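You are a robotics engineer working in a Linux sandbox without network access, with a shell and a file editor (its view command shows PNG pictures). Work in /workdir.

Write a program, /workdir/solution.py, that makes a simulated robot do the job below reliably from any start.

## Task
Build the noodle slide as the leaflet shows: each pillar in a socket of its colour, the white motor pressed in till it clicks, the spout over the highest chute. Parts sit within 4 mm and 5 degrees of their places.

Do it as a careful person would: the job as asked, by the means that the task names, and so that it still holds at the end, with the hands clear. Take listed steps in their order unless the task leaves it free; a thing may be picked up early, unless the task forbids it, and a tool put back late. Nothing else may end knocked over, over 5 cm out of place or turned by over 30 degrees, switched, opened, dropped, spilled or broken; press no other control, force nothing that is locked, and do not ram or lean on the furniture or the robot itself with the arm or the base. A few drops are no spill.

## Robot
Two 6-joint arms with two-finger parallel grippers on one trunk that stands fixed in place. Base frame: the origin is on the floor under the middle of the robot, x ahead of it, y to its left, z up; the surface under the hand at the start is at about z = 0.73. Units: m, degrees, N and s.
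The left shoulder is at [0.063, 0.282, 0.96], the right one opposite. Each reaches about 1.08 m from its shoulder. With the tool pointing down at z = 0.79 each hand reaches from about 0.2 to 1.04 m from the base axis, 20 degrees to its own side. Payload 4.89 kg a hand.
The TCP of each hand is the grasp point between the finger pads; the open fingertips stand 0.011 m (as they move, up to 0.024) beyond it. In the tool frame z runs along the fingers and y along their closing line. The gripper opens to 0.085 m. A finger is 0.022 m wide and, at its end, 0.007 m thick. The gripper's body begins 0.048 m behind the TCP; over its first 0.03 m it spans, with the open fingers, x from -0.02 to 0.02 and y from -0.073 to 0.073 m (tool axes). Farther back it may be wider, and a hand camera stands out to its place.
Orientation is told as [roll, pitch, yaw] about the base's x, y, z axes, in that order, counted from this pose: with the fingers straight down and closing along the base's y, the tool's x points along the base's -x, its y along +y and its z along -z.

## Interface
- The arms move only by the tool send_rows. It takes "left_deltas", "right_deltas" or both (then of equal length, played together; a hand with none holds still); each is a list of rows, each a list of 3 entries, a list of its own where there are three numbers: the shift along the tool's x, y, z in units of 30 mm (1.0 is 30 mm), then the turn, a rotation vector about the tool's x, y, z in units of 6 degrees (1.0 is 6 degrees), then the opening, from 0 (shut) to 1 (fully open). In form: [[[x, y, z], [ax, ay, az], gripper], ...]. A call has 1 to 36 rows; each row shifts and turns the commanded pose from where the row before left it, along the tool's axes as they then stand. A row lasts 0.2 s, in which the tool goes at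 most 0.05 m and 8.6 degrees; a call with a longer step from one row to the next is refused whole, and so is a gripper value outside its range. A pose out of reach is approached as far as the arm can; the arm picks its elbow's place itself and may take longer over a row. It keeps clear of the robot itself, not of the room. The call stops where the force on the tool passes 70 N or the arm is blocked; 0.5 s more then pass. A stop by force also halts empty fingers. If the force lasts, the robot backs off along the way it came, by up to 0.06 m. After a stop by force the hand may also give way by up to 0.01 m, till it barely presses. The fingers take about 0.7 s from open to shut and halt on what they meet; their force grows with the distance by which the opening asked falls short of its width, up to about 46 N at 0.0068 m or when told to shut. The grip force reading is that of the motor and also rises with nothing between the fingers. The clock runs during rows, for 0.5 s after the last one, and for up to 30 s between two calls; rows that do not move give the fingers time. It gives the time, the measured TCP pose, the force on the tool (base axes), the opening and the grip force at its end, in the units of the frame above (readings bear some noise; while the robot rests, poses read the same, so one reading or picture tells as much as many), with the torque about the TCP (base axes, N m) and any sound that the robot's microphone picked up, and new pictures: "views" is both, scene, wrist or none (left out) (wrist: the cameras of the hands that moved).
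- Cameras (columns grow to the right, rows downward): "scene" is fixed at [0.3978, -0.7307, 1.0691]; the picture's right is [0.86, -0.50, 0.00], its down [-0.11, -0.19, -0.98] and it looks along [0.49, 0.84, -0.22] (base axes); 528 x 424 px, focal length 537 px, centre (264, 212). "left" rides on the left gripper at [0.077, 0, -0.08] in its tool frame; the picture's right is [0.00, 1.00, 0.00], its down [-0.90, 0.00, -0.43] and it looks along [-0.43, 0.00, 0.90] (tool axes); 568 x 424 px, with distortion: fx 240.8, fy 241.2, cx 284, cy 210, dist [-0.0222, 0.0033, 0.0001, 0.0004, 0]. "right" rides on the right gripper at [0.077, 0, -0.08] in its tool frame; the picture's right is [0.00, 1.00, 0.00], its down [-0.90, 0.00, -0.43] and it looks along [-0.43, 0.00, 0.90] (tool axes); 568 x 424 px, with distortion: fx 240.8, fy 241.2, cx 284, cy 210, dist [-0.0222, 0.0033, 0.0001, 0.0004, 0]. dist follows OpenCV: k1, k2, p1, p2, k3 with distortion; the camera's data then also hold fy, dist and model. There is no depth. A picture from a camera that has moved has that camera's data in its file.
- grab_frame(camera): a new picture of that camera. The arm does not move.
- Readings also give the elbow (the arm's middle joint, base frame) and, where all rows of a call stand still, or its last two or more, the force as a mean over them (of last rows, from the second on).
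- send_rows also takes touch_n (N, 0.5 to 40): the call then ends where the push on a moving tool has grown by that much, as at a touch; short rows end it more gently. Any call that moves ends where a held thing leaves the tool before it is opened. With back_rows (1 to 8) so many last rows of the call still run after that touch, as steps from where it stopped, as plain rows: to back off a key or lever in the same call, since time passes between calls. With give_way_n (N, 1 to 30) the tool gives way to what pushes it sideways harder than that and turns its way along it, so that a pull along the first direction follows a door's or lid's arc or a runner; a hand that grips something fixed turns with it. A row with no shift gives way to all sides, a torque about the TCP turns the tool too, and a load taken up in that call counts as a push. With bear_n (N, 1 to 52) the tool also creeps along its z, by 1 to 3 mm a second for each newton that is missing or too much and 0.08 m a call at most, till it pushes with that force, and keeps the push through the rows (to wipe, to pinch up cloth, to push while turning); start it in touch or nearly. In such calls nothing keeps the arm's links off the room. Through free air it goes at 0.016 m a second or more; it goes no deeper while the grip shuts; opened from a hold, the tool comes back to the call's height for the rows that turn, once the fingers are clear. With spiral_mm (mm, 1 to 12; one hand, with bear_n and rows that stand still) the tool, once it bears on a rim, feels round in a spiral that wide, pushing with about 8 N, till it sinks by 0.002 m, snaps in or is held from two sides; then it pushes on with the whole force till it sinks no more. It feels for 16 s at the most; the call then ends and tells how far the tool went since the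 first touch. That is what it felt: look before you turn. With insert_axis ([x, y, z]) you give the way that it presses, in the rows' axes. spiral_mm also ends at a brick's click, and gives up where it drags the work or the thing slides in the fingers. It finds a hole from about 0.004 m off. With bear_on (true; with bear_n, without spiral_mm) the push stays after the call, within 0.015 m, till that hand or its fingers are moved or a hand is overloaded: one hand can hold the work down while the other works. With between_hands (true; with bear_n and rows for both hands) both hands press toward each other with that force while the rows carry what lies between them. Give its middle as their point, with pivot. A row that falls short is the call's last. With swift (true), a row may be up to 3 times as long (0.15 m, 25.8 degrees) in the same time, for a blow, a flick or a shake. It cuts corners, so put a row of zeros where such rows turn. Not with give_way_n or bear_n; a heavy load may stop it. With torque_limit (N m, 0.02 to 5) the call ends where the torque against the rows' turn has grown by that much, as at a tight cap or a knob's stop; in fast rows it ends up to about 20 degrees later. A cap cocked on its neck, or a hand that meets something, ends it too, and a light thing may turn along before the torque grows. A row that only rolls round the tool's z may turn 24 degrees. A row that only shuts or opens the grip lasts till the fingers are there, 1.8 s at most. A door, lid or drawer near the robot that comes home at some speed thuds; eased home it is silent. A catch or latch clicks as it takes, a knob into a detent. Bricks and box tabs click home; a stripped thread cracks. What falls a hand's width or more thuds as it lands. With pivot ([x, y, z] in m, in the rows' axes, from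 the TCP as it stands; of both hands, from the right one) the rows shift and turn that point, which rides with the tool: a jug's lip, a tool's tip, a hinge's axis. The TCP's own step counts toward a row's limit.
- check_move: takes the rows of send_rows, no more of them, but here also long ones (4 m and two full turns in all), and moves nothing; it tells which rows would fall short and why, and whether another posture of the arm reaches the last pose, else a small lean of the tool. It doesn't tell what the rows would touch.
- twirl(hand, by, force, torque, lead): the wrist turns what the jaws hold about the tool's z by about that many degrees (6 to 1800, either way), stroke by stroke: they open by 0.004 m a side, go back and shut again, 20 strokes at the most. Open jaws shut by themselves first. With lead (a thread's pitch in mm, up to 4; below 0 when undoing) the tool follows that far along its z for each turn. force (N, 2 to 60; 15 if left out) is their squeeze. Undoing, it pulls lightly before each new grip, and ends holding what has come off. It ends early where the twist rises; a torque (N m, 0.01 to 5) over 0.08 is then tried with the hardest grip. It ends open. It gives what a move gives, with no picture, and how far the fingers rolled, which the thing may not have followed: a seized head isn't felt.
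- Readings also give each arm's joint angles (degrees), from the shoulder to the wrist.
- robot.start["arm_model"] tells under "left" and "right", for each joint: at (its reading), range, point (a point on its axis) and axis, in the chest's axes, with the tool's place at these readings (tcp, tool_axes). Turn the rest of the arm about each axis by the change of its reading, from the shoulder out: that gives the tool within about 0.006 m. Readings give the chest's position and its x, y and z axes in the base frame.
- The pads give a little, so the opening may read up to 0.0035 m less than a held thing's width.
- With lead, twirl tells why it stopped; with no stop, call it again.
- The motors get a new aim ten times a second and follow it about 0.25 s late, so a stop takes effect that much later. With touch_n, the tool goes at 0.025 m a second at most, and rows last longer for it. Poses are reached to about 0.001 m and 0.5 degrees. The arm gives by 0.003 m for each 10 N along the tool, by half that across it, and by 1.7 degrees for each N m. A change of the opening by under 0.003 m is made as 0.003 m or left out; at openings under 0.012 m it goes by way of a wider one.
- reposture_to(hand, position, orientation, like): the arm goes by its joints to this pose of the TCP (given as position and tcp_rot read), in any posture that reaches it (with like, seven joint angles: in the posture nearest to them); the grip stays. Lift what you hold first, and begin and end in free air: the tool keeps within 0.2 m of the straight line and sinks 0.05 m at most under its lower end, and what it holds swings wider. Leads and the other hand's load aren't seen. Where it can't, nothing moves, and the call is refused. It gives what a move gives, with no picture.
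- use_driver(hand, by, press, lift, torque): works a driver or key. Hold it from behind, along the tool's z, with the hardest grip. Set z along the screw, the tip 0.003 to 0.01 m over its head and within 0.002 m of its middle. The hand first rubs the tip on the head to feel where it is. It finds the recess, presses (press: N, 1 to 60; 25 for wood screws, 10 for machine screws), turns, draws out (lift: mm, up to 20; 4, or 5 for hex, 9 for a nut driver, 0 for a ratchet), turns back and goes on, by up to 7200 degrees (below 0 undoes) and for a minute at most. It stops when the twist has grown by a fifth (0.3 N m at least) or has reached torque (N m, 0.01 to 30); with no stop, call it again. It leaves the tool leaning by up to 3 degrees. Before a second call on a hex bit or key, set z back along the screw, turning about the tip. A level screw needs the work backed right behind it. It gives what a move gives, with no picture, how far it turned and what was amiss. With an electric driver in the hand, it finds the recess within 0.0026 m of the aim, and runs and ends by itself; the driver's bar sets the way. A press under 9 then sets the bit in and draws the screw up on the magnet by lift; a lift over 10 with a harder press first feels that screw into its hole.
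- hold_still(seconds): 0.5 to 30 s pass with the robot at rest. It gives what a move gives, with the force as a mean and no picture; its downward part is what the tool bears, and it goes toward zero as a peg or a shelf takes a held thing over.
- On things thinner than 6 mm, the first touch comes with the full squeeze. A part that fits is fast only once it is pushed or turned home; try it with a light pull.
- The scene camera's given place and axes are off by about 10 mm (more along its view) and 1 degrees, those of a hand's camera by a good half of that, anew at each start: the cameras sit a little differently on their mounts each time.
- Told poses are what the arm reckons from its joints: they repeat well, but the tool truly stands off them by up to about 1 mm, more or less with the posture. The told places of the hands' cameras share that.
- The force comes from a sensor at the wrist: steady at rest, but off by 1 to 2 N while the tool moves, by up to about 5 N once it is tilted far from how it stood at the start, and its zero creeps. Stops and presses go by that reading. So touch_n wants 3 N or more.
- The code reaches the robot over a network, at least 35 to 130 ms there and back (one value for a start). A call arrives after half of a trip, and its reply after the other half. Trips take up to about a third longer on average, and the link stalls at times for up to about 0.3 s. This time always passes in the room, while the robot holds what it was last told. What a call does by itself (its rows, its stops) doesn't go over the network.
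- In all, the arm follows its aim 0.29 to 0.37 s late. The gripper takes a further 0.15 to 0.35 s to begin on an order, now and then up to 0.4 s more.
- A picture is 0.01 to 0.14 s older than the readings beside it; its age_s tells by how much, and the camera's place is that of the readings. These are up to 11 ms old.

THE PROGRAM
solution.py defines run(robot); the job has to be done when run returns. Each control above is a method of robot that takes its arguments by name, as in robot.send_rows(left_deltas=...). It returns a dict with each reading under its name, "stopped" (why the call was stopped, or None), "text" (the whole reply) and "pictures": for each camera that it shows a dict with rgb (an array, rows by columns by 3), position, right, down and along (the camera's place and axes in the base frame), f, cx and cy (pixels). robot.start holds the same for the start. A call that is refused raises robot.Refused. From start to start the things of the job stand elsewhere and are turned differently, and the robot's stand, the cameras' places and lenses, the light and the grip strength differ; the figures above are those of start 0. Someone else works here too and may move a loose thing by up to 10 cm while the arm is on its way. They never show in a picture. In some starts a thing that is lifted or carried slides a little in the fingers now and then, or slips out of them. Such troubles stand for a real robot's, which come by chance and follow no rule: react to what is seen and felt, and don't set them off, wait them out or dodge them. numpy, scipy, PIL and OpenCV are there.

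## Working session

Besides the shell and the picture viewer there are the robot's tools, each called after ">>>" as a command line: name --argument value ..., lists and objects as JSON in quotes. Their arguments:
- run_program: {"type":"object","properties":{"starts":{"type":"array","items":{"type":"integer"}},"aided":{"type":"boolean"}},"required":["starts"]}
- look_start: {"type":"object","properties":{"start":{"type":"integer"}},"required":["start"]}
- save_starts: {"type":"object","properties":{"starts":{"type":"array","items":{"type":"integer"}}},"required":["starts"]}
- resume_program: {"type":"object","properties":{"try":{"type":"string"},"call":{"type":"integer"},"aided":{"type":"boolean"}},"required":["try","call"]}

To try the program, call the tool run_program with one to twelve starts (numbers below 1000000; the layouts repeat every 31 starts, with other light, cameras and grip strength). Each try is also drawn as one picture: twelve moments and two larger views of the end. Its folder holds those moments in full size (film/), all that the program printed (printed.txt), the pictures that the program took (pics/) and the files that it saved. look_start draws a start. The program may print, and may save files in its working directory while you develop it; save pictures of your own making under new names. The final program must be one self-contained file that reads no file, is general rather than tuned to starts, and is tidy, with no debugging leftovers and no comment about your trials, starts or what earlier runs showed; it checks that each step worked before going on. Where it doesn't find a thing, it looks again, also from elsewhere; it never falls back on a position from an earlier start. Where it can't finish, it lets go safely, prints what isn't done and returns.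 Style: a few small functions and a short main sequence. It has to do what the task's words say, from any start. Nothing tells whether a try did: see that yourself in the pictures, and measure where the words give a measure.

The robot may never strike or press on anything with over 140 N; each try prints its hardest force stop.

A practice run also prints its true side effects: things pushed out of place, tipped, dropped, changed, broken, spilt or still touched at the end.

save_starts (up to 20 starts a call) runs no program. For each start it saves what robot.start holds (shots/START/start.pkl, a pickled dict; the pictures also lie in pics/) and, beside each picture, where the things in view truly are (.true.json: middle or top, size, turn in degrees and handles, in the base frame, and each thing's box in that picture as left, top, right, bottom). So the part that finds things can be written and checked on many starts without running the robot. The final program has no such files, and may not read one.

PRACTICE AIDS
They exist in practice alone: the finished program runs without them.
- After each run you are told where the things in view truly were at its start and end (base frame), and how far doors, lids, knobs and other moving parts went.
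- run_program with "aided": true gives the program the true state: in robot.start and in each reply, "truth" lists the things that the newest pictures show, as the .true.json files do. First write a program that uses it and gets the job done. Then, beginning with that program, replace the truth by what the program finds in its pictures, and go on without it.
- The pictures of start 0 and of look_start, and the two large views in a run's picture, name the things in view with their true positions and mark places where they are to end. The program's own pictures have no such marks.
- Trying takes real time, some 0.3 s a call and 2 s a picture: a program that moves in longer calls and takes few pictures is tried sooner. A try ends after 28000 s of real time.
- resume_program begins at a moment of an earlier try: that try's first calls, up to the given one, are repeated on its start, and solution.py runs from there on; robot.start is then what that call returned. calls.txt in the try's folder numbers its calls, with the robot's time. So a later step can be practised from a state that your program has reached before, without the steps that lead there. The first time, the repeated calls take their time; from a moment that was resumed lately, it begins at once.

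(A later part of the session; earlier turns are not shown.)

```bash
cd /workdir && cat src/a_geo.py src/b_arm.py src/c_kit.py
```

```text
"""Builds the noodle slide of the leaflet, finding and checking every part with the hand cameras."""
import itertools
import re
from collections import namedtuple

import cv2
import numpy as np
from scipy.sparse.csgraph import dijkstra
from scipy.spatial.transform import Rotation

MM = 0.001
FAR = 9.0
TABLE_Z = 0.73
UP = np.array([0.0, 0.0, 1.0])


class Trouble(Exception):
    """A step did not work out."""


# ---------------------------------------------------------------- frames and solids

def frame(at=(0, 0, 0), turn=(0, 0, 0)):
    """Pose matrix from a place in mm and a rotation vector in degrees; both may be stacks."""
    at, turn = np.broadcast_arrays(np.asarray(at, float), np.asarray(turn, float))
    pose = np.zeros(at.shape[:-1] + (4, 4))
    pose[..., :3, :3] = Rotation.from_rotvec(np.radians(turn).reshape(-1, 3)).as_matrix().reshape(at.shape + (3,))
    pose[..., :3, 3] = at * MM
    pose[..., 3, 3] = 1
    return pose


def spins(count):
    return frame(turn=np.outer(np.arange(count) * 360 / count, UP))


def carried(pose, points):
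    return points @ np.swapaxes(pose[..., :3, :3], -1, -2) + pose[..., None, :3, 3]


def shifted(pose, by):
    pose = pose.copy()
    pose[..., :3, 3] += by
    return pose


def turn_between(a, b):
    """Rotation vector in degrees, in the axes of a, that turns a into b."""
    return np.degrees(Rotation.from_matrix(np.swapaxes(a[..., :3, :3], -1, -2) @ b[..., :3, :3]).as_rotvec())


def length(v):
    return np.linalg.norm(v, axis=-1)


def unit(v):
    return v / (length(v)[..., None] + 1e-12)


def angle(a, b):
    return np.degrees(np.arccos(np.clip((unit(a) * unit(b)).sum(-1), -1, 1)))


Solid = namedtuple("Solid", "pose low high radius bore colour role")  # a box cut by a tube about its z


def box(low, high, colour, pose=np.eye(4), role="body"):
    """Roles: a body takes up room and shows edges, a pipe shows none at its ends and filler none; paint only shows edges."""
    return Solid(pose, np.array(low) * MM, np.array(high) * MM, FAR, 0.0, colour, role)


def rod(radius, bottom, top, colour, pose=np.eye(4), role="body", bore=0):
    solid = box((-radius, -radius, bottom), (radius, radius, top), colour, pose, role)
    return solid._replace(radius=radius * MM, bore=bore * MM)


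def disc(radius, height, colour, pose=np.eye(4)):
    return rod(radius, height - 0.1, height + 0.1, colour, pose, "paint")


def posed(pose, solids):
    return [solid._replace(pose=pose @ solid.pose) for solid in solids]


def corners(solid):
    """Points whose hull is the solid."""
    if solid.radius < FAR:
        rim = np.clip(solid.radius * RING, solid.low, solid.high)[::2]
        points = [(x, y, z) for x, y, _ in rim for z in (solid.low[2], solid.high[2])]
    else:
        points = list(itertools.product(*zip(solid.low, solid.high)))
    return carried(solid.pose, np.array(points))


def distance(points, solids, up_to=0.12):
    """How far each point is from the nearest of the solids, as far as that is under the given length."""
    flat = points.reshape(-1, 3)
    nearest, low, high = np.full(len(flat), up_to ** 2), flat.min(0) - up_to, flat.max(0) + up_to
    order = np.argsort(flat[:, 2])
    x, y, z = flat[order].T.copy()
    for solid in solids:
        middle = solid.pose[:3] @ np.append((solid.low + solid.high) / 2, 1)
        extent = abs(solid.pose[:3, :3]) @ (solid.high - solid.low) / 2
        if solid.role != "paint" and (middle - extent < high).all() and (middle + extent > low).all():
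            count = np.searchsorted(z, middle[2] + extent[2] + up_to)
            near = np.flatnonzero((abs(x[:count] - middle[0]) < extent[0] + up_to) & (abs(y[:count] - middle[1]) < extent[1] + up_to))
            local = solid.pose[:3, :3].T @ (np.stack([x[near], y[near], z[near]]) - solid.pose[:3, 3:])
            out = np.maximum(np.maximum(solid.low[:, None] - local, local - solid.high[:, None]), 0) ** 2
            beyond = np.maximum(np.sqrt(local[0] ** 2 + local[1] ** 2) - solid.radius, 0) ** 2
            nearest[order[near]] = np.minimum(nearest[order[near]], np.maximum(out[0] + out[1], beyond) + out[2])
    return np.sqrt(nearest).reshape(points.shape[:-1])


def clearance(centres, radii, solids, up_to=0.04):
    """For each set of spheres, the least gap to the solids."""
    gaps = np.full(len(centres), up_to)
    for group in (radii < 0.011, radii >= 0.011):
        if group.any() and len(centres):
            apart = distance(centres[:, group], solids, up_to + radii[group].max())
            gaps = np.minimum(gaps, (apart - radii[group]).min(1))
    return gaps


def cast(origin, rays, solids):
    """Range and index of the first solid that each ray meets (FAR where it meets none)."""
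    poses, low, high, radius, bore = (np.array([solid[i] for solid in solids]) for i in range(5))
    toward = carried(poses, (low + high)[:, None] / 2)[:, 0] - origin
    grazing = np.sqrt(np.maximum(length(toward) ** 2 - length(high - low) ** 2 / 4, 0))
    which, ray = np.nonzero(toward @ rays.T >= np.where(grazing > 0, grazing, -FAR)[:, None])
    start = ((origin - poses[:, None, :3, 3]) @ poses[:, :3, :3])[which, 0]
    way = np.einsum("ni,nij->nj", rays[ray], poses[which, :3, :3]) + 1e-12
    a, b = (low[which] - start) / way, (high[which] - start) / way
    square = (way[:, :2] ** 2).sum(1)
    middle = -(way[:, :2] * start[:, :2]).sum(1) / square
    half, hollow = (np.sqrt(np.maximum(middle ** 2 - ((start[:, :2] ** 2).sum(1) - r[which] ** 2) / square, 0)) for r in (radius, bore))
    enter = np.maximum(np.minimum(a, b).max(1), middle - half)
    enter = np.where(abs(enter - middle) < hollow, middle + hollow, enter)
    leave = np.minimum(np.maximum(a, b).min(1), middle + half)
    ranges = np.full((len(solids), len(rays)), FAR)
    ranges[which, ray] = np.where((enter < leave) & (enter > 0), enter, FAR)
    return ranges.min(0), ranges.argmin(0)


def beads(start, end, radius, spacing=None):
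    """Spheres (x, y, z, radius) in a row."""
    start, end = np.array(start, float), np.array(end, float)
    count = int(np.ceil(length(end - start) / (spacing or 1.2 * radius))) + 1
    return np.c_[np.linspace(start, end, count), np.full(count, radius)]


RING = spins(32)[:, :3, 0]

# ---------------------------------------------------------------- the arm's geometry

UPPER_ARM, FOREARM, ELBOW_SIDE, WRIST_SIDE, WRIST_LINK, TOOL_LENGTH = 0.425, 0.392, 0.007, 0.134, 0.1, 0.242
JOINT_LOW = np.radians([-60, -40, 10, -115, 22, -170])
JOINT_HIGH = np.radians([75, 105, 150, 65, 158, 170])
FULL_OPENING = 0.085
CAMERA_MOUNT = frame((77, 0, -80), (0, -25.5, 0)) @ frame(turn=(0, 0, 90))
TOOL_DOWN = frame(turn=(0, 180, 0))


def fingertip(opening):
    """How far the fingertips stand beyond the TCP."""
    return np.sqrt(0.0575 ** 2 - (opening / 2 - 0.0057) ** 2) - 0.033


def hand_hull(opening):
    """Spheres that fill the gripper with its camera, in the tool frame."""
    half, tip, share = opening / 2 / MM, fingertip(opening) / MM, opening / FULL_OPENING
    crank = (57 + 6 * share, -64 - 23 * share)
    rows = [beads((x, half + 4, tip - 3.5), (x, half + 4, tip - 35), 5, 8) for x in (-7.5, 0, 7.5)]
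    rows.append(beads((0, half + 6, tip - 14), (0, half + 8, tip - 34), 7))
    for x in (-1, 1):
        rows += [beads((6 * x, half + 11, tip - 39), (7 * x, half + 25, tip - 51), 7.5),
                 beads((8 * x, half + 26, tip - 58), (8 * x, *crank), 7.5),
                 beads((13 * x, half + 7.5, tip - 45), (13 * x, 20, -70), 7.5), beads((10 * x, 5, -60), (10 * x, 16, -60), 10)]
    rows += [beads((0, 0, -82), (0, 40, -82), 20), beads((-22, 16, -103), (22, 16, -103), 16, 44)]
    finger = np.vstack(rows)
    body = [beads((0, 0, -125), (0, 0, -285), 44, 40), beads((-40, 0, -83), (-40, 0, -106), 21),
            beads((75, 0, -92), (75, 0, -92), 25), beads((48, 0, -104), (48, 0, -104), 12)]
    return np.vstack([finger, finger * (1, -1, 1, 1), *body]) * MM


class Arm:
    """Kinematics on the elbow-up branch. Joints: pan, shoulder, elbow, wrist pitch, wrist bend, roll."""

    def __init__(self, side, start):
        self.side = side
        self.base = np.add(start["chest position"], start["arm_model"][side]["point"][0])
        self.mirror = np.array([1, -1 if side == "left" else 1, 1])

    @staticmethod
    def plane(pan):
        zero = np.zeros_like(pan)
        return np.stack([np.cos(pan), np.sin(pan), zero], -1), np.stack([-np.sin(pan), np.cos(pan), zero], -1)

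    def joints(self, tool):
        """Joint angles for tool poses, with the elbow stretched where a pose is out of reach."""
        x_axis, z_axis = tool[..., :3, 0] * self.mirror, tool[..., :3, 2] * self.mirror
        wrist = (tool[..., :3, 3] - self.base) * self.mirror - TOOL_LENGTH * z_axis
        pan = np.arctan2(wrist[..., 1], wrist[..., 0]) - np.arcsin(np.minimum(WRIST_SIDE / length(wrist[..., :2]), 1))
        ahead, inward = self.plane(pan)
        link = unit(np.cross(z_axis, inward))
        wrist = wrist - WRIST_LINK * link
        out, up = (wrist * ahead).sum(-1), wrist[..., 2]
        elbow = np.arccos(np.clip((out ** 2 + up ** 2 - UPPER_ARM ** 2 - FOREARM ** 2) / (2 * UPPER_ARM * FOREARM), -1, 1))
        shoulder = np.arctan2(out, up) - np.arctan2(FOREARM * np.sin(elbow), UPPER_ARM + FOREARM * np.cos(elbow))
        pitch = np.arctan2(-link[..., 2], (link * ahead).sum(-1))
        bend = np.radians(angle(z_axis, inward))
        roll = np.arctan2((x_axis * np.cross(link, z_axis)).sum(-1), -(x_axis * link).sum(-1))
        return np.stack([pan, shoulder, elbow, pitch, bend, roll], -1)

    @staticmethod
    def allowed(joints):
        return ((joints > JOINT_LOW) & (joints < JOINT_HIGH)).all(-1)

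    def chain(self, joints):
        """Tool poses and the spheres that fill forearm and wrist."""
        pan, shoulder, elbow, pitch, bend, roll = (joints[..., i, None] for i in range(6))
        ahead, inward = self.plane(pan[..., 0])
        joint = ELBOW_SIDE * inward + UPPER_ARM * (np.sin(shoulder) * ahead + np.cos(shoulder) * UP)
        first = joint + FOREARM * (np.sin(shoulder + elbow) * ahead + np.cos(shoulder + elbow) * UP)
        second = first + (WRIST_SIDE - ELBOW_SIDE) * inward
        link = np.cos(pitch) * ahead - np.sin(pitch) * UP
        z_axis = np.cos(bend) * inward + np.sin(bend) * np.cross(inward, link)
        x_axis = np.sin(roll) * np.cross(link, z_axis) - np.cos(roll) * link
        tool = np.zeros(joints.shape[:-1] + (4, 4))
        tool[..., :3, 0], tool[..., :3, 2] = x_axis * self.mirror, z_axis * self.mirror
        tool[..., :3, 1] = np.cross(tool[..., :3, 2], tool[..., :3, 0])
        tool[..., :3, 3] = (second + WRIST_LINK * link + TOOL_LENGTH * z_axis) * self.mirror + self.base
        tool[..., 3, 3] = 1
        links = ([joint + share * (first - joint) for share in np.linspace(0, 1, 9)]
                 + [first + step * inward for step in (-0.02, 0.045, 0.09)]
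                 + [second + step * link for step in (-0.02, 0.02, 0.06)])
        return tool, np.stack(links, -2) * self.mirror + self.base


LINK_RADII = np.array([0.07, 0.06] + [0.048] * 7 + [0.05] * 6)



# ---------------------------------------------------------------- the kit (sizes in mm)

PILLAR_LENGTH = {"red": 50, "yellow": 97, "white": 144, "blue": 191, "black": 240}
SOCKETS = {"red": [(-55, -30), (-55, 40)], "yellow": [(-10, -85), (60, -85)], "white": [(115, -40), (115, 30)],
           "blue": [(70, 85), (0, 85)], "black": [(30, 0)]}
FLOW = {"red": 90, "yellow": 180, "white": -90, "blue": 0}
MOTOR_RING, BASKET_RING, TUB_FLOOR = (-118, 85), (-55, 93), 12
RACK_TOP, CHUTE_RACK_TOP = 29, 22
RACK_HOLES = ([(x, y, 12.2) for x in (0, -152) for y in (-90, -30, 30, 90)]
              + [(-76, 90, 12.2), (-76, 30, 6), (-76, -90, 6), (-228, -90, 6), (-228, 90, 6)])
CHUTE_ROWS = (-105, -35, 35, 105)
CHUTE_HOLES = [(x, y, 6) for x in CHUTE_ROWS for y in (-35, 35)]
TILTS = (0, 7, 15, 22, 30, 38, 45, 60)
GRIP = np.dtype([("pose", float, (4, 4)), ("width", float), ("fee", float)])  # the tool on a part, and how poor that is
RESTING_DOUBT, LEVEL_DOUBT = (8, 8, 1, 0.5, 0.5, 6), (10, 10, 0, 0, 0, 3)  # mm along and degrees about x, y, z
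TABLE = box((350, -1000, 0), (1600, 1000, TABLE_Z / MM), "board", role="filler")
TROUGH = frame((-17.5, 0, 34.4), (0, 95, 0))


class Thing:
    """A rigid thing made of solids. Its pose is None while it has not been found; it moves with its carrier.

    rests are the ways in which it may stand on the table or in a rack, falls those in which it may be tilted after a fall;
    leeway is how far from those it may be turned about the vertical, doubt how freely a fit may move it there."""

    def __init__(self, name, shape, rests=(np.eye(4),), falls=(), round_=False, leeway=180, doubt=RESTING_DOUBT):
        self.name, self.shape, self.round, self.doubt = name, shape, round_, doubt
        self.carrier = self.local = None
        lines = [line for solid in shape if solid.role in ("body", "paint") for line in creases(solid)]
        self.points, self.tangents = (np.vstack(column) for column in zip(*lines))
        self.middle = (self.points.min(0) + self.points.max(0)) / 2
        self.size = length(self.points - self.middle).max()
        self.swatches = swatches(shape, self.middle, self.size)
        self.rests, self.leeway = rests, leeway
        self.falls = [shifted(fall, -carried(fall, self.points)[:, 2].min() * UP) for fall in falls]

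    @property
    def pose(self):
        if self.carrier is None:
            return self.local
        return None if self.carrier.pose is None else self.carrier.pose @ self.local

    @pose.setter
    def pose(self, pose):
        if pose is None:
            self.carrier = None
        self.local = pose if self.carrier is None else np.linalg.inv(self.carrier.pose) @ pose

    def ride(self, carrier):
        pose, self.carrier = self.pose, carrier
        self.pose = pose

    @property
    def centre(self):
        return carried(self.pose, self.middle)[0]

    @property
    def solids(self):
        return [] if self.pose is None else posed(self.pose, self.shape)

    def outline(self, eye):
        """Points and tangents of its creases and of the contours that its rods show to the eye."""
        lines = [(self.points, self.tangents)]
        for solid in self.shape:
            local = (eye - solid.pose[:3, 3]) @ solid.pose[:3, :3]
            if solid.role in ("body", "pipe") and 1.2 * solid.radius < length(local[:2]):
                for bearing in np.arctan2(local[1], local[0]) + np.array([-1, 1]) * np.arccos(solid.radius / length(local[:2])):
                    x, y = solid.radius * np.cos(bearing), solid.radius * np.sin(bearing)
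                    if x >= solid.low[0]:
                        lines.append(stroke(solid.pose, (x, y, solid.low[2]), (x, y, solid.high[2])))
        return (np.vstack(column) for column in zip(*lines))


class Part(Thing):
    """A thing to be built in: how deep it goes into its seat and how to grip it.

    foot is the radius of the hole that it fits, parks are the ways in which it may be set down on the table."""

    def __init__(self, name, shape, depth, grips, foot=None, parks=(np.eye(4),), **ways):
        super().__init__(name, shape, **ways)
        self.depth, self.foot, self.parks = depth * MM, foot, parks
        self.seat = None
        self.hull = np.vstack([skin(solid) for solid in shape if solid.role != "paint"])
        grips = np.array(grips, GRIP)
        fitting = np.ones(len(grips), bool)
        for width, (slack, back) in itertools.product(set(grips["width"]), ((0.006, 0), (0.018, 0), (0.018, 0.015), (0.018, 0.03))):
            hull = hand_hull(width + slack) - (0, 0, back, 0)
            fitting &= (grips["width"] != width) | (clearance(carried(grips["pose"], hull[:, :3]), hull[:, 3], shape, 0.005) > 0.001)
        self.grips = grips[fitting]


def grips_about(anchor, width, tilts, insets, spins_=(0,), fee=0):
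    """Grips whose fingers lean about the closing line and reach past the anchor (a pose) by the insets."""
    return [(anchor @ frame(turn=(0, 0, spin)) @ frame(turn=(0, side * tilt, 0)) @ TOOL_DOWN @ frame((0, 0, inset - fingertip(width * MM) / MM)),
             width * MM, fee + (tilt / 35) ** 2 + (side * tilt >= 45) + (max(insets) - inset) / 5)
            for spin in spins_ for tilt in tilts for side in ((-1, 1) if tilt else (1,)) for inset in insets]


def grips_on_rod(top, width):
    """Grips on the upper end of a rod, the deeper the safer, and across it for when it lies."""
    ends = [grips_about(frame((0, 0, top - depth)), width, TILTS, insets, fee=fee)
            for depth, insets, fee in ((29, [16], 0), (20, [16], 1), (11, (4, 9, 13, 16), 2.5))]
    across = [grips_about(frame((0, 0, height)), width, [tilt], [inset], fee=1)
              for height in np.linspace(15, top - 20, top // 35 + 1) for tilt, inset in ((65, 5), (90, 8), (115, 5))]
    return sum(ends + across, [])


def skin(solid):
    """Small spheres all over a rod."""
    ring = np.clip(solid.radius * RING[::4], solid.low, solid.high) * (1, 1, 0)
    heights = np.linspace(solid.low[2], solid.high[2], int(np.ceil((solid.high[2] - solid.low[2]) / 0.025)) + 1)
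    points = carried(solid.pose, np.vstack([ring + z * UP for z in heights]))
    return np.c_[points, np.full(len(points), MM)]


def stroke(pose, start, end):
    start, end = carried(pose, np.array([start, end]))
    count = int(np.clip(length(end - start) / 0.005, 1, 16))
    return start + np.outer((np.arange(count) + 0.5) / count, end - start), np.tile(unit(end - start), (count, 1))


def creases(solid):
    spans = [(low, high) if high - low > 0.0005 else (high,) for low, high in zip(solid.low, solid.high)]
    if solid.radius < FAR:
        ring = RING[::1 if solid.radius > 0.015 else 2]
        ring = ring[ring[:, 0] * solid.radius >= solid.low[0] - 1e-6]
        circles = [(solid.radius, z) for z in spans[2]] + [(solid.bore, solid.high[2])] * (solid.bore > 0)
        return [(carried(solid.pose, ring * radius + z * UP), np.cross(UP, ring) @ solid.pose[:3, :3].T) for radius, z in circles]
    pairs = itertools.combinations(itertools.product(*spans), 2)
    return [stroke(solid.pose, a, b) for a, b in pairs if np.count_nonzero(np.subtract(a, b)) == 1]


def swatches(shape, middle, size):
    """Points spread over the surface of a shape: for each colour, the points and the ways from which they show."""
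    dice = np.random.default_rng(0)
    hulls = [corners(solid) for solid in shape]
    aims = np.vstack([dice.dirichlet(np.full(len(hull), 0.1), 12) @ hull for hull in hulls])
    found = {}
    for way in unit(dice.normal(size=(40, 3))):
        eye = middle + (0.3 + size) * way
        rays = unit(aims + dice.normal(0, 0.001, aims.shape) - eye)
        for ray, reach, index in zip(rays, *cast(eye, rays, shape)):
            if reach < FAR and shape[index].colour not in ("any", "board"):
                found.setdefault(shape[index].colour, []).append((eye + reach * ray, way))
    return {colour: dice.permutation(np.array(rows))[:240] for colour, rows in found.items()}


def lying(height, tilt=90, spin=0):
    return frame((0, 0, height), (0, tilt, 0)) @ frame(turn=(0, 0, spin))


def tumbles(tilts, spins_=(0,), first=np.eye(4)):
    return [lying(0, tilt, spin) @ first for tilt in tilts for spin in spins_]


def make_tub():
    shape = [box((-150, -130, 0), (150, 130, TUB_FLOOR), "board", role="filler")]
    for side in (-1, 1):
        shape += [box((-4, -138, 0), (4, 138, 36), "any", frame((154 * side, 0, 0))),
                  box((-158, -4, 0), (158, 4, 36), "any", frame((0, 134 * side, 0)))]
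    rings = [(place, 17.2, 12.3, 32, colour) for colour, places in SOCKETS.items() for place in places]
    for place, outer, inner, top, colour in rings + [(MOTOR_RING, 27, 23.3, 18.5, "any"), (BASKET_RING, 30.5, 25.7, 14, "any")]:
        shape.append(rod(outer, TUB_FLOOR, top, colour, frame((*place, 0)), bore=inner))
    return Thing("tub", shape, doubt=LEVEL_DOUBT)


def make_leaflet():
    lean = frame(turn=(0, 29.5, 0))
    shape = [box((0, -212, 0), (0.2, 212, 304), "any", lean), box((2, -200, 0), (60, 200, 290), "any", lean, "filler"),
             box((-0.1, -212, 0), (0, 212, 100), "paper", lean, "filler"), box((-25, -237, -1), (15, 237, 0), "wood", role="filler"),
             box((20, -216, 0), (200, 216, 1), "any", role="filler")]
    return Thing("leaflet", shape, leeway=45)


def make_rack(name, low, high, holes, bare_to):
    """A board with holes (x, y, radius); up to x = bare_to they are small enough to lay things across."""
    rack = Thing(name, [box(low, high, "board")] + [disc(radius, high[2], "any", frame((x, y, 0))) for x, y, radius in holes],
                 doubt=LEVEL_DOUBT)
    rack.holes = [((x, y, high[2]), radius) for x, y, radius in holes]
    rack.bare = box(low, (bare_to, *high[1:]), "board")
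    return rack


def make_pillar(colour):
    top = PILLAR_LENGTH[colour]
    shape = [rod(11.8, 0, top, "green"), rod(12, top - 18, top - 4, colour),
             rod(11.7, top - 1, top + 0.05, "cream", role="filler"), disc(6.1, top - 0.6, "any")]
    shape += [rod(12, node - 1.7, node + 2.4, "any", role="paint") for node in range(50, top - 25, 55)]
    return Part(colour + " pillar", shape, 20, grips_on_rod(top, 24), foot=12.2, parks=[np.eye(4), lying(12)],
                rests=[frame((0, 0, 2.5))], falls=tumbles([0, *range(30, 151, 10), 180]), round_=True)


def make_riser():
    shape = [rod(14, 0, 100, "white"), rod(5.8, -22, 0, "white"), rod(13.9, 99, 100.05, "any", role="filler"), disc(6.1, 99.4, "any")]
    return Part("riser", shape, 22, grips_on_rod(100, 28), foot=6, parks=[lying(14)], rests=[frame((0, 0, RACK_TOP))],
                falls=tumbles([0, *range(30, 151, 10), 180]), round_=True)


def make_motor():
    shape = [rod(23, 0, 47.2, "white"), rod(19.9, 47.2, 49.9, "white", role="filler"), disc(20, 50, "any"), disc(6.3, 49.3, "any")]
    grips = grips_about(frame((0, 0, 31)), 46, TILTS, (4, 10, 16)) + grips_about(frame((0, 0, 22)), 46, (90, 120, 140), [10])
    return Part("motor", shape, 8, grips, parks=[np.eye(4), lying(23)], falls=tumbles(range(0, 181, 18)), round_=True)


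def make_basket():
    shape = [disc(25, 0.5, "any"), rod(24.9, 0, 20, "brown", role="filler"), rod(26.8, 20, 39.8, "brown", role="filler"),
             rod(29, 39.8, 40, "rim", bore=25.7)]
    grips = grips_about(frame((0, 0, 37)), 58, TILTS, (9, 16, 23)) + grips_about(frame((0, 0, 33)), 57, (90, 120, 140), [6])
    return Part("basket", shape, 4, grips, parks=[np.eye(4), lying(25, 84)], falls=tumbles(range(0, 181, 12)), round_=True)


def trough(radius, start, end, colour, role, bore=0):
    """The lower half of a rod along a chute."""
    return rod(radius, start, end, colour, TROUGH, role, bore)._replace(low=np.array([0, -radius, start]) * MM)


def make_chute():
    shape = [trough(21, -95, 95, "cream", "body", 17.4), trough(21.1, -94.9, 94.9, "green", "filler", 21),
             trough(17.4, -94, -89.6, "cream", "filler")]
    for low, high in (((-21, -95), (-17.4, 95)), ((17.4, -95), (21, 95)), ((-17.4, -94), (17.4, -89.6))):
        shape += [box((-6.3, *low), (-6.1, *high), "rim", TROUGH, "paint"), box((-6.1, *low), (0, *high), "any", TROUGH, "filler")]
    for side in (-1, 1):
        shape += [rod(9, 0, 13 - 3 * side, "green", frame((35 * side, 0, 0))), rod(5.8, -15, 0, "any", frame((35 * side, 0, 0)))]
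    grips = [grip for along in (-45, 0, 45) for roll in range(-30, 31, 10) for grip in
             grips_about(frame((along - 14, 0, 34.1 - 0.087 * along), (roll, 0, 0)), 42, (0, 15, 30, 45), (9, 17, 25), (0, 180),
                         abs(along) / 25 + abs(roll) / 7)]
    return Part("chute", shape, 15, grips, parks=[frame((0, 0, 15))], rests=[frame((0, 0, CHUTE_RACK_TOP))],
                falls=tumbles(range(60, 121, 10), range(0, 360, 24), frame(turn=(0, 90, 0))))


def make_spout():
    shape = [rod(14, 0, 36, "white"), rod(6, -21, 0, "white"), rod(4.5, 14, 55, "white", frame((0, 0, 25), (0, 90, 0)), "pipe"),
             rod(4.5, -2.4, 2.4, "white", frame((59.9, 0, 22.9), (0, 135, 0)), "pipe"),
             rod(4.5, 10, 18, "white", frame((62, 0, 0)), "pipe"), disc(4.5, 10, "any", frame((62, 0, 0)))]
    grips = grips_about(frame((0, 0, 22)), 28, (0, 15, 30, 45), (10, 16), (0, 180))
    grips += grips_about(frame((0, 0, 22)), 28, (0, 15, 30, 45), (10, 16), (-155, -25, 25, 155), 1.2)
    for tilt, height, inset in ((40, -3, -3.5), (50, 1.5, 0), (60, 4.2, 1.5), (75, 6.3, 6), (90, 7, 9), (90, 7, 4), (110, 6, 6), (130, 6, 5)):
        grips += grips_about(frame((0, 0, height)), 28, [tilt], [inset], (-98, -82, 82, 98))
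        grips += grips_about(frame((0, 0, height)), 28, [tilt], [inset], (-112, -68, 68, 112), 2)
    for side in (-1, 1):
        grips += grips_about(frame((2, 0, 7), (90 * side, 0, 0)), 58, (0, 15, 30), [7], (0, 180), 8)
    sides = [lying(14, 90, 82), lying(14, 90, -82)]
    return Part("spout", shape, 22, grips, foot=6, parks=sides, rests=[frame((0, 0, RACK_TOP))] + sides,
                falls=tumbles(range(30, 151, 20), range(0, 360, 30)))


def make_dish():
    shape = [rod(27.8, 5.5, 21.7, "red"), rod(19.8, 0.1, 5.5, "red", role="filler"), disc(19.9, 0, "any"), rod(5.5, -15, 0, "any"),
             disc(25.3, 21.7, "green")]
    rests = [lying(15, 41), frame((0, 0, 15)), frame((0, 0, RACK_TOP))]
    grips = grips_about(frame((0, 0, 14)), 56, TILTS, (6, 12, 18))
    return Part("dish", shape, 15, grips, foot=6, parks=rests[:1], rests=rests, falls=tumbles(range(0, 181, 20)), round_=True)


def make_kit():
    """The things by kind, in the order in which they are easiest to tell apart."""
    pillars = {colour: [make_pillar(colour) for _ in SOCKETS[colour]] for colour in ("black", "blue", "white", "yellow")}
    return {"tub": [make_tub()], "leaflet": [make_leaflet()], **pillars, "dish": [make_dish()],
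            "red": [make_pillar("red"), make_pillar("red")], "chute": [make_chute() for _ in FLOW],
            "riser": [make_riser(), make_riser()], "motor": [make_motor()], "basket": [make_basket()], "spout": [make_spout()]}
```

```bash
cd /workdir && cat src/d_view.py src/e_find.py
```

```text
# ---------------------------------------------------------------- pictures and fitting shapes to them

TONE_AXES = np.float32([[1, -1, 0], [0, 1, -1], [1 / 3, 1 / 3, 1 / 3]]).T
COLOURS = {  # mean and spread of log(red / green), log(green / blue) and log brightness, less those of the table
    "wood": ((0.02, 0.04, -0.2), (0.11, 0.18, 0.7)),
    "cream": ((-0.16, -0.07, 0.2), (0.06, 0.14, 0.5)), "white": ((-0.19, -0.33, 0.2), (0.08, 0.13, 0.5)),
    "green": ((-0.42, 0.55, -0.5), (0.17, 0.35, 0.7)), "red": ((0.75, 0, -0.6), (0.25, 0.35, 0.7)),
    "blue": ((-0.55, -0.9, -0.35), (0.2, 0.27, 0.7)), "yellow": ((0, 1.1, -0.3), (0.13, 0.45, 0.7)),
    "black": ((-0.14, -0.25, -1.1), (0.12, 0.2, 0.45))}
TABLE_SPOTS = np.mgrid[0.6:1.05:0.015, -0.45:0.55:0.015, TABLE_Z:TABLE_Z + 0.01].reshape(3, -1).T
SURVEY_VIEWS = 9
GRAIN = 0.04


class View:
    """A picture of a hand camera, freed of distortion, with the hand's own fingers masked."""

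    def __init__(self, picture, hand):
        self.hand, self.tool = hand, hand.pose
        self.focal = np.array([picture["f"], picture["fy"]])
        self.centre = np.array([picture["cx"], picture["cy"]]) - 0.5
        self.lens = np.vstack([np.c_[np.diag(self.focal), self.centre], UP])
        self.rgb = cv2.GaussianBlur(cv2.undistort(picture["rgb"], self.lens, np.array(picture["dist"])), (0, 0), 0.5)
        self.open = self.unhidden(hand_hull(hand.width))
        self.colours, self.grain = self.classify(), self.directions()

    def unhidden(self, hull):
        """Marks the pixels that look past the hand."""
        height, width = self.rgb.shape[:2]
        pixels = np.mgrid[1.5:width:4, 1.5:height:4].T
        rays = unit(np.dstack([(pixels - self.centre) / self.focal, np.ones(pixels.shape[:2])]))
        hull = hull[hull[:, 0] < 0.04]
        centres = carried(np.linalg.inv(self.hand.mount), hull[:, :3])
        hidden = (rays @ centres.T > np.sqrt(length(centres) ** 2 - (hull[:, 3] + 0.0015) ** 2)).any(-1)
        return np.pad(cv2.resize(np.uint8(~hidden), (width, height))[4:-4, 4:-4], 4)

    def classify(self):
        """For each colour of the kit, how likely each pixel shows it, judged against the wood of the table."""
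        tones = np.log(self.rgb + np.float32(6)) @ TONE_AXES
        table = self.sample(self.open, self.project(TABLE_SPOTS)[0]) > 0
        self.hand.tints.append(self.sample(tones, self.project(TABLE_SPOTS[table])[0]))
        tones[..., :2] -= np.median(np.vstack(self.hand.tints[:SURVEY_VIEWS]), 0)[:2]
        light = np.where(self.open, tones[..., 2], np.median(tones[self.open > 0, 2]))
        light = cv2.medianBlur((40 * light[::4, ::4]).astype(np.uint8), 41)
        tones[..., 2] -= cv2.resize(light, self.open.shape[::-1]) / np.float32(40)
        odds = {name: np.exp(-0.5 * (((tones - np.float32(mean)) / np.float32(spread)) ** 2) @ np.ones(3, np.float32))
                for name, (mean, spread) in COLOURS.items()}
        total = sum(odds.values()) + 0.02
        shares = {name: value / total for name, value in odds.items()}
        smooth = cv2.GaussianBlur(tones[..., 2], (0, 0), 0.8)
        shares["rim"] = cv2.blur(np.minimum(cv2.morphologyEx(smooth, cv2.MORPH_GRADIENT, np.ones((3, 3))) / 0.3, 1) ** 2, (3, 3))
        shares["paper"] = shares["white"] + shares["cream"]
        shares["brown"] = (shares["wood"] + shares["black"]) * np.clip(-tones[..., 2] / 0.5, 0, 1)
        return {name: (255 * share).astype(np.uint8) for name, share in shares.items()}

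    def directions(self):
        """Cosine and sine of twice the direction across each pixel's edge, scaled down where that is faint."""
        tones = cv2.GaussianBlur(np.log(self.rgb + np.float32(10)) @ TONE_AXES, (0, 0), 0.7)
        dx, dy = (cv2.Sobel(tones, -1, *order, scale=1 / 8) for order in ((1, 0), (0, 1)))
        xx, yy, xy = ((a * b) @ np.ones(3, np.float32) for a, b in ((dx, dx), (dy, dy), (dx, dy)))
        return (np.dstack([xx - yy, 2 * xy]) * (127 * self.open / (xx + yy + GRAIN ** 2))[..., None]).astype(np.int8)

    @property
    def camera(self):
        return self.tool @ self.hand.mount

    def project(self, points):
        camera = self.camera
        local = (points - camera[:3, 3]) @ camera[:3, :3]
        depth = np.maximum(local[..., 2], 1e-3)
        return local[..., :2] / depth[..., None] * self.focal + self.centre, depth

    @staticmethod
    def sample(image, pixels):
        column, row = (np.clip(pixels[..., i] + 0.5, 0, image.shape[1 - i] - 1).astype(int) for i in (0, 1))
        return image[row, column]

    def edges(self, thing, solids, anywhere=False):
        """Points and tangents, in the thing's frame, of its unhidden edges: those in the picture, or anywhere."""
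        eye = self.camera[:3, 3]
        points, tangents = thing.outline(carried(np.linalg.inv(thing.pose), eye)[0])
        rays = carried(thing.pose, points) - eye
        inside = (self.sample(self.open, self.project(rays + eye)[0]) > 0) | anywhere
        points, tangents, rays = points[inside], tangents[inside], rays[inside]
        aside = 0.0004 * unit(np.cross(rays, tangents @ thing.pose[:3, :3].T))
        free = np.maximum(*(cast(eye, unit(rays + step), solids)[0] for step in (aside, -aside))) > length(rays) - 0.0012
        return points[free], tangents[free]

    def alignment(self, pose, points, tangents, shifts):
        """For each shift of a pose, the sum of how well the picture's grain runs along the edges that it carries."""
        placed = carried(pose, points)
        along = self.project(carried(pose, points + MM * tangents))[0] - self.project(placed)[0]
        doubled = 2 * np.arctan2(along[:, 1], along[:, 0])
        grain = self.sample(self.grain, self.project(placed + shifts[:, None])[0])
        return -(grain[..., 0] @ np.cos(doubled) + grain[..., 1] @ np.sin(doubled)) / 127

    def contrast(self, pixels, normals, reach):
        """Steps along the normals, and the change of colour at each."""
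        steps = np.arange(-reach - 1, reach + 1.1, 0.5)
        across = pixels[:, None] + steps[:, None] * normals[:, None]
        spots = (across + np.array([-1.0, 0.0, 1.0])[:, None, None, None] * (normals[:, None, ::-1] * (1, -1))).astype(np.float32)
        profile = sum(cv2.remap(self.rgb, spot, None, cv2.INTER_LINEAR, borderMode=cv2.BORDER_REPLICATE) / 3 for spot in spots) + 10
        change = (profile[:, 2:] - profile[:, :-2]) / profile.mean(1, keepdims=True)
        return steps[1:-1], length(change - 0.5 * change.mean(2, keepdims=True))

    def match(self, points, tangents, reach):
        """For edge points: how far the picture's edge lies off (px), how sure that is, and px per m of shift."""
        pixels = self.project(points)[0]
        normals = unit(self.project(points + 1e-4 * tangents)[0] - pixels)[:, ::-1] * (1, -1)
        pull = np.stack([((self.project(points + 1e-5 * axis)[0] - pixels) * normals).sum(1) for axis in np.eye(3)], 1) / 1e-5
        steps, change = self.contrast(pixels, normals, reach)
        peaks = (change[:, 1:-1] >= change[:, 2:]) & (change[:, 1:-1] > change[:, :-2])
        likely = common_shift(normals, change, reach) if reach > 3 else 0
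        worth = peaks * np.sqrt(change[:, 1:-1]) * np.exp(-1.4 * ((steps[1:-1] - likely) / min(reach, 3)) ** 2)
        best = worth.argmax(1) + 1
        before, at, after = (change[np.arange(len(best)), best + k] for k in (-1, 0, 1))
        off = steps[best] + np.clip(0.25 * (before - after) / np.minimum(before - 2 * at + after, -1e-9), -0.5, 0.5)
        return off, peaks.any(1) * np.clip((at - 0.02) / 0.06, 0, 1), pull


def common_shift(normals, change, reach):
    """The shift in the picture that suits all edge points best, told along their normals."""
    shifts = np.mgrid[-reach:reach + 1, -reach:reach + 1].reshape(2, -1).T
    shifts = shifts[length(shifts) <= reach]
    along = normals @ shifts.T
    votes = np.take_along_axis(np.minimum(change, 0.2), np.rint(2 * (along + reach + 0.5)).astype(int), 1).sum(0)
    return along[:, [np.argmax(votes * np.exp(-0.15 * (length(shifts) / reach) ** 2))]]


def levers(pose, points, pull):
    """How edges move in the picture per mm of shift and per degree of turn about the axes of a pose."""
    points, pull = (points - pose[:3, 3]) @ pose[:3, :3], pull @ pose[:3, :3]
    return np.c_[pull * MM, np.radians(np.cross(points, pull))]


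def robust_step(slopes, misses, trust, doubt, moved, scale):
    """The change of parameters that best explains the misses, given their doubt and how far they have moved."""
    step, prior = np.zeros(len(doubt)), (EDGE_NOISE / doubt) ** 2
    for _ in range(6):
        weighted = slopes.T * trust / (1 + ((misses - slopes @ step) / scale) ** 2)
        step = np.linalg.solve(weighted @ slopes + np.diag(prior), weighted @ misses - prior * moved)
    return step


EDGE_NOISE = 1.0
MOUNT_DOUBT = (6, 6, 6, 0.8, 0.8, 0.8)


def fit(thing, views, others, doubt, reaches=(5, 3, 2, 2), pivot=np.eye(4), hand=None):
    """Moves a thing about a pivot in it, and a hand's camera if given, till its edges match the pictures.

    Returns the share of its edges that the pictures bear out."""
    doubt = np.array(tuple(doubt) + (MOUNT_DOUBT if hand else ()), float) + 1e-3
    moved = np.zeros(len(doubt))
    for index, reach in enumerate(reaches):
        if index % 2 == 0:
            sights = [(view, *view.edges(thing, others + thing.solids)) for view in views]
        terms = []
        for view, points, tangents in sights:
            if len(points):
                points = carried(thing.pose, points)
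                off, trust, pull = view.match(points, tangents @ thing.pose[:3, :3].T, reach)
                slopes = np.c_[levers(thing.pose @ pivot, points, pull), -levers(view.camera, points, pull)]
                terms.append((slopes[:, :len(doubt)], off, trust))
        if not terms:
            return 0.0
        slopes, off, trust = (np.concatenate(column) for column in zip(*terms))
        step = robust_step(slopes, off, trust, doubt, moved, 0.25 * min(reach, 6))
        moved += step
        thing.pose = thing.pose @ pivot @ frame(step[:3], step[3:6]) @ np.linalg.inv(pivot)
        if hand:
            hand.mount = hand.mount @ frame(step[6:9], step[9:])
    return (trust * np.exp(-((off - slopes @ step) / 0.9) ** 2)).sum() / (len(off) + 10)


# ---------------------------------------------------------------- finding things

CELL, MAP_CORNER, MAP_SHAPE, MAP_RIM = 0.004, np.array([0.35, -0.75]), (225, 400), 70
FOUND = 0.18
LEVELS, FALLEN_DOUBT, FALLEN_HANDICAP = (0, 12, 26, 42), (8,) * 6, 0.08


def solids_of(things, *but):
    return [solid for thing in things if thing not in but for solid in thing.solids]


def agreement(thing, views, others):
    """How well the pictures show the thing's colours where they should; 0 to 1, or None if it is not in sight."""
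    if not thing.swatches:
        return 1.0
    solids = thing.solids + others
    points = carried(thing.pose, np.vstack([rows[:60, 0] for rows in thing.swatches.values()]))
    seen = {colour: [] for colour in thing.swatches}
    for view in views:
        eye, pixels = view.camera[:3, 3], view.project(points)[0]
        reach, index = cast(eye, unit(points - eye), solids)
        shown = (reach < FAR) & (index < len(thing.shape)) & (view.sample(view.open, pixels) > 0)
        colours = np.array([solid.colour for solid in solids])[index]
        for colour in seen:
            seen[colour] += list(view.sample(view.colours[colour], pixels[shown & (colours == colour)]) / 255)
    shares = [np.mean(values) + 0.01 for values in seen.values() if len(values) > 4]
    return np.exp(np.mean(np.log(shares))) if shares else None


class ColourMap:
    """Level slices of space, telling how well the pictures agree on a colour there that no known thing explains."""

    def __init__(self, views, known):
        self.views, self.slices = views, {}
        hulls = [corners(solid) for solid in known if solid.role != "paint" and solid.colour not in ("wood", "board")]
        self.free = [view.open.copy() for view in views]
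        for view, free in zip(views, self.free):
            for hull in hulls:
                pixels, depth = view.project(hull)
                if depth.min() > 0.02:
                    outline = cv2.convexHull(np.rint(pixels).astype(np.int32))
                    cv2.polylines(cv2.fillConvexPoly(free, outline, 0), [outline], True, 0, 2)

    def slice(self, colour, level):
        if (colour, level) not in self.slices:
            total, count = np.zeros(MAP_SHAPE, np.float32), np.full(MAP_SHAPE, 1.5, np.float32)
            plane = np.array([[0, CELL, MAP_CORNER[0]], [CELL, 0, MAP_CORNER[1]], [0, 0, level * CELL], [0, 0, 1]])
            for view, free in zip(self.views, self.free):
                warp = view.lens @ np.linalg.inv(view.camera)[:3] @ plane
                ahead = np.add.outer(np.arange(MAP_SHAPE[0]) * warp[2, 1], np.arange(MAP_SHAPE[1]) * warp[2, 0]) + warp[2, 2] > 0.05
                seen, value = (cv2.warpPerspective(image, warp, MAP_SHAPE[::-1], flags=cv2.WARP_INVERSE_MAP)
                               for image in (free, view.colours[colour]))
                count += seen * ahead
                total += seen * ahead * value
            self.slices[colour, level] = np.pad(total / count / 255, MAP_RIM)
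        return self.slices[colour, level]

    def likeness(self, thing, pose):
        """For each cell, how much it looks as if the thing, turned and raised as in the pose, had its middle there."""
        factors = []
        for colour, rows in thing.swatches.items():
            points = carried(pose, rows[rows[:, 1] @ pose[2, :3] > 0.6, 0][:24]) - carried(pose, thing.middle) * (1, 1, 0)
            if len(points) > 2:
                cells = np.rint(points / CELL).astype(int) + (MAP_RIM, MAP_RIM, 0)
                factors.append(sum(self.slice(colour, z)[x:x + MAP_SHAPE[0], y:y + MAP_SHAPE[1]] for x, y, z in cells) / len(cells))
        score = np.prod(factors, 0) ** (1 / len(factors))
        return score - 0.7 * cv2.blur(score, (int(1.5 * thing.size / CELL) | 1,) * 2)

    def candidates(self, thing, rest, levels, count):
        """The likeliest poses of the thing when it rests in this way at one of the levels (mm), best first."""
        found = []
        upright = thing.round and abs(rest[2, 2]) > 0.99
        turns = spins(1 if upright else int(np.clip(thing.size / 0.002, 16, 60)))
        for turn, level in itertools.product(turns[angle(turns[:, :3, 0], RING[0]) <= thing.leeway], levels):
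            pose = shifted(turn @ rest, (TABLE_Z + level * MM) * UP)
            score = self.likeness(thing, pose)
            peaks = np.argwhere((score == cv2.dilate(score, np.ones((7, 7)))) & (score > max(0.02, 0.4 * score.max())))
            for cell in peaks[np.argsort(-score[tuple(peaks.T)])[:count]]:
                shift = MAP_CORNER + cell * CELL - carried(pose, thing.middle)[0, :2]
                found.append((score[tuple(cell)], shifted(pose, (*shift, 0))))
        return [pose for _, pose in sorted(found, key=lambda pair: -pair[0])]


def merit(thing, views, others):
    """How well the edges and colours in the pictures bear out the thing's pose; 0 to 1."""
    edges = [view.edges(thing, others + thing.solids) for view in views]
    aligned = sum(view.alignment(thing.pose, *lines, np.zeros((1, 3)))[0] for view, lines in zip(views, edges))
    return max(aligned, 0) / (sum(len(points) for points, _ in edges) + 15 * len(views)) * (agreement(thing, views, others) or 0) ** 0.25


def settle(thing, views, others, doubt, reaches=(6, 4, 2, 2)):
    """Fits the thing about its middle, in the base's axes. Returns the merit of that."""
    pivot = np.eye(4)
    pivot[:3, :3], pivot[:3, 3] = thing.pose[:3, :3].T, thing.middle
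    fit(thing, views, others, doubt, reaches, pivot)
    return merit(thing, views, others)


def scan(thing, views, others, poses, shifts, count=1):
    """Of a row of poses, each with all the shifts, those at which the thing's edges suit the pictures best."""
    scores, peaks = np.zeros((len(poses), len(shifts))), []
    for view in views:
        points, tangents = (rows[::len(rows) // 120 + 1] for rows in view.edges(thing, others + thing.solids, anywhere=True))
        scores += [view.alignment(pose, points, tangents, shifts) for pose in poses]
    for _ in range(count):
        best, shift = np.unravel_index(scores.argmax(), scores.shape)
        peaks.append(shifted(poses[best], shifts[shift]))
        scores[max(best - 2, 0):best + 3, length(shifts - shifts[shift]) < 0.004] = -np.inf
    return peaks


def nudge(thing, views, others):
    """Slides and turns the thing a little on the table, to where its edges suit the pictures best."""
    steps = [0] if thing.round and thing.pose[2, 2] > 0.99 else np.arange(-4, 5) * np.degrees(0.003 / thing.size)
    poses = shifted(frame(turn=np.outer(steps, UP)) @ shifted(thing.pose, -thing.centre), thing.centre)
    thing.pose, = scan(thing, views, others, poses, np.mgrid[-20:21:2, -20:21:2, :1].reshape(3, -1).T * MM)


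def facing(views, thing, others, count=6):
    """The views that show a thing best."""
    points = carried(thing.pose, thing.points[::len(thing.points) // 12])

    def clarity(view):
        eye, (pixels, depth) = view.camera[:3, 3], view.project(points)
        shown = view.sample(view.open, pixels) * (cast(eye, unit(points - eye), [TABLE] + others)[0] > length(points - eye) - 0.01)
        return np.mean((0.1 + shown) / depth / (1 + (length(pixels - view.centre) / 250) ** 4))
    return sorted(views, key=clarity, reverse=True)[:count]


def distinct(thing, poses, others, count):
    """The first of the poses that differ from one another and leave the others their room."""
    kept, places = [], []
    for pose in poses:
        marks = carried(pose, thing.middle + thing.size * np.array([0 * UP, UP, (not thing.round, 0, 0)]))
        if len(kept) < count and all(length(marks - old).max() > 0.01 + 0.2 * thing.size for old in places):
            if distance(marks[0], others) > 0.004:
                kept.append(pose)
                places.append(marks)
    return kept


def search(things, views, others, fallen=False, least=FOUND):
    """Looks all over the pictures for things of one kind, and gives a pose to each one that it finds."""
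    for thing in things:
        known = others + solids_of(things)
        colours, best = ColourMap(views, known), (least, None)
        ways = [(rest, [0], 6, thing.doubt, 0) for rest in thing.rests]
        ways += [(fall, LEVELS, 3, FALLEN_DOUBT, FALLEN_HANDICAP) for fall in thing.falls if fallen]
        for rest, levels, tries, doubt, handicap in ways:
            for thing.pose in distinct(thing, colours.candidates(thing, rest, levels, tries), known, tries):
                clear = facing(views, thing, known)
                nudge(thing, clear, known)
                score = settle(thing, clear, known, doubt) - handicap
                if score > best[0] and distance(thing.centre, known) > 0.004:
                    best = score, thing.pose
        thing.merit, thing.pose = best
        if thing.pose is None:
            return


def find_rack(rack, feet, views, others):
    """Puts the rack where most of its holes lie under the feet of the parts and its edges show best."""
    holes, options = np.array([place for place, _ in rack.holes]) * (MM, MM, 0), {}
    for (a, b), (p, q) in itertools.product(itertools.combinations(feet, 2), itertools.permutations(holes, 2)):
        if abs(length((b - a)[:2]) - length(q - p)) < 0.005:
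            pose = frame(turn=np.degrees(np.arctan2(*(b - a)[1::-1]) - np.arctan2(*(q - p)[1::-1])) * UP)
            pose = shifted(pose, ((a + b) / 2 - carried(pose, (p + q) / 2)[0]) * (1, 1, 0) + TABLE_Z * UP)
            misses = length((carried(pose, holes)[:, None] - feet)[..., :2])
            key = tuple(np.where(misses.min(0) < 0.008, misses.argmin(0), -1))
            options[key] = min(options.get(key, (np.inf,)), (np.minimum(misses.min(0), 0.008).sum(), pose), key=lambda pair: pair[0])
    best = FOUND, None
    for _, pose in sorted(options.values(), key=lambda pair: pair[0])[:6]:
        rack.pose = pose
        score = settle(rack, facing(views, rack, others, 8), others, rack.doubt)
        best = max(best, (score, rack.pose), key=lambda pair: pair[0])
    rack.merit, rack.pose = best
```

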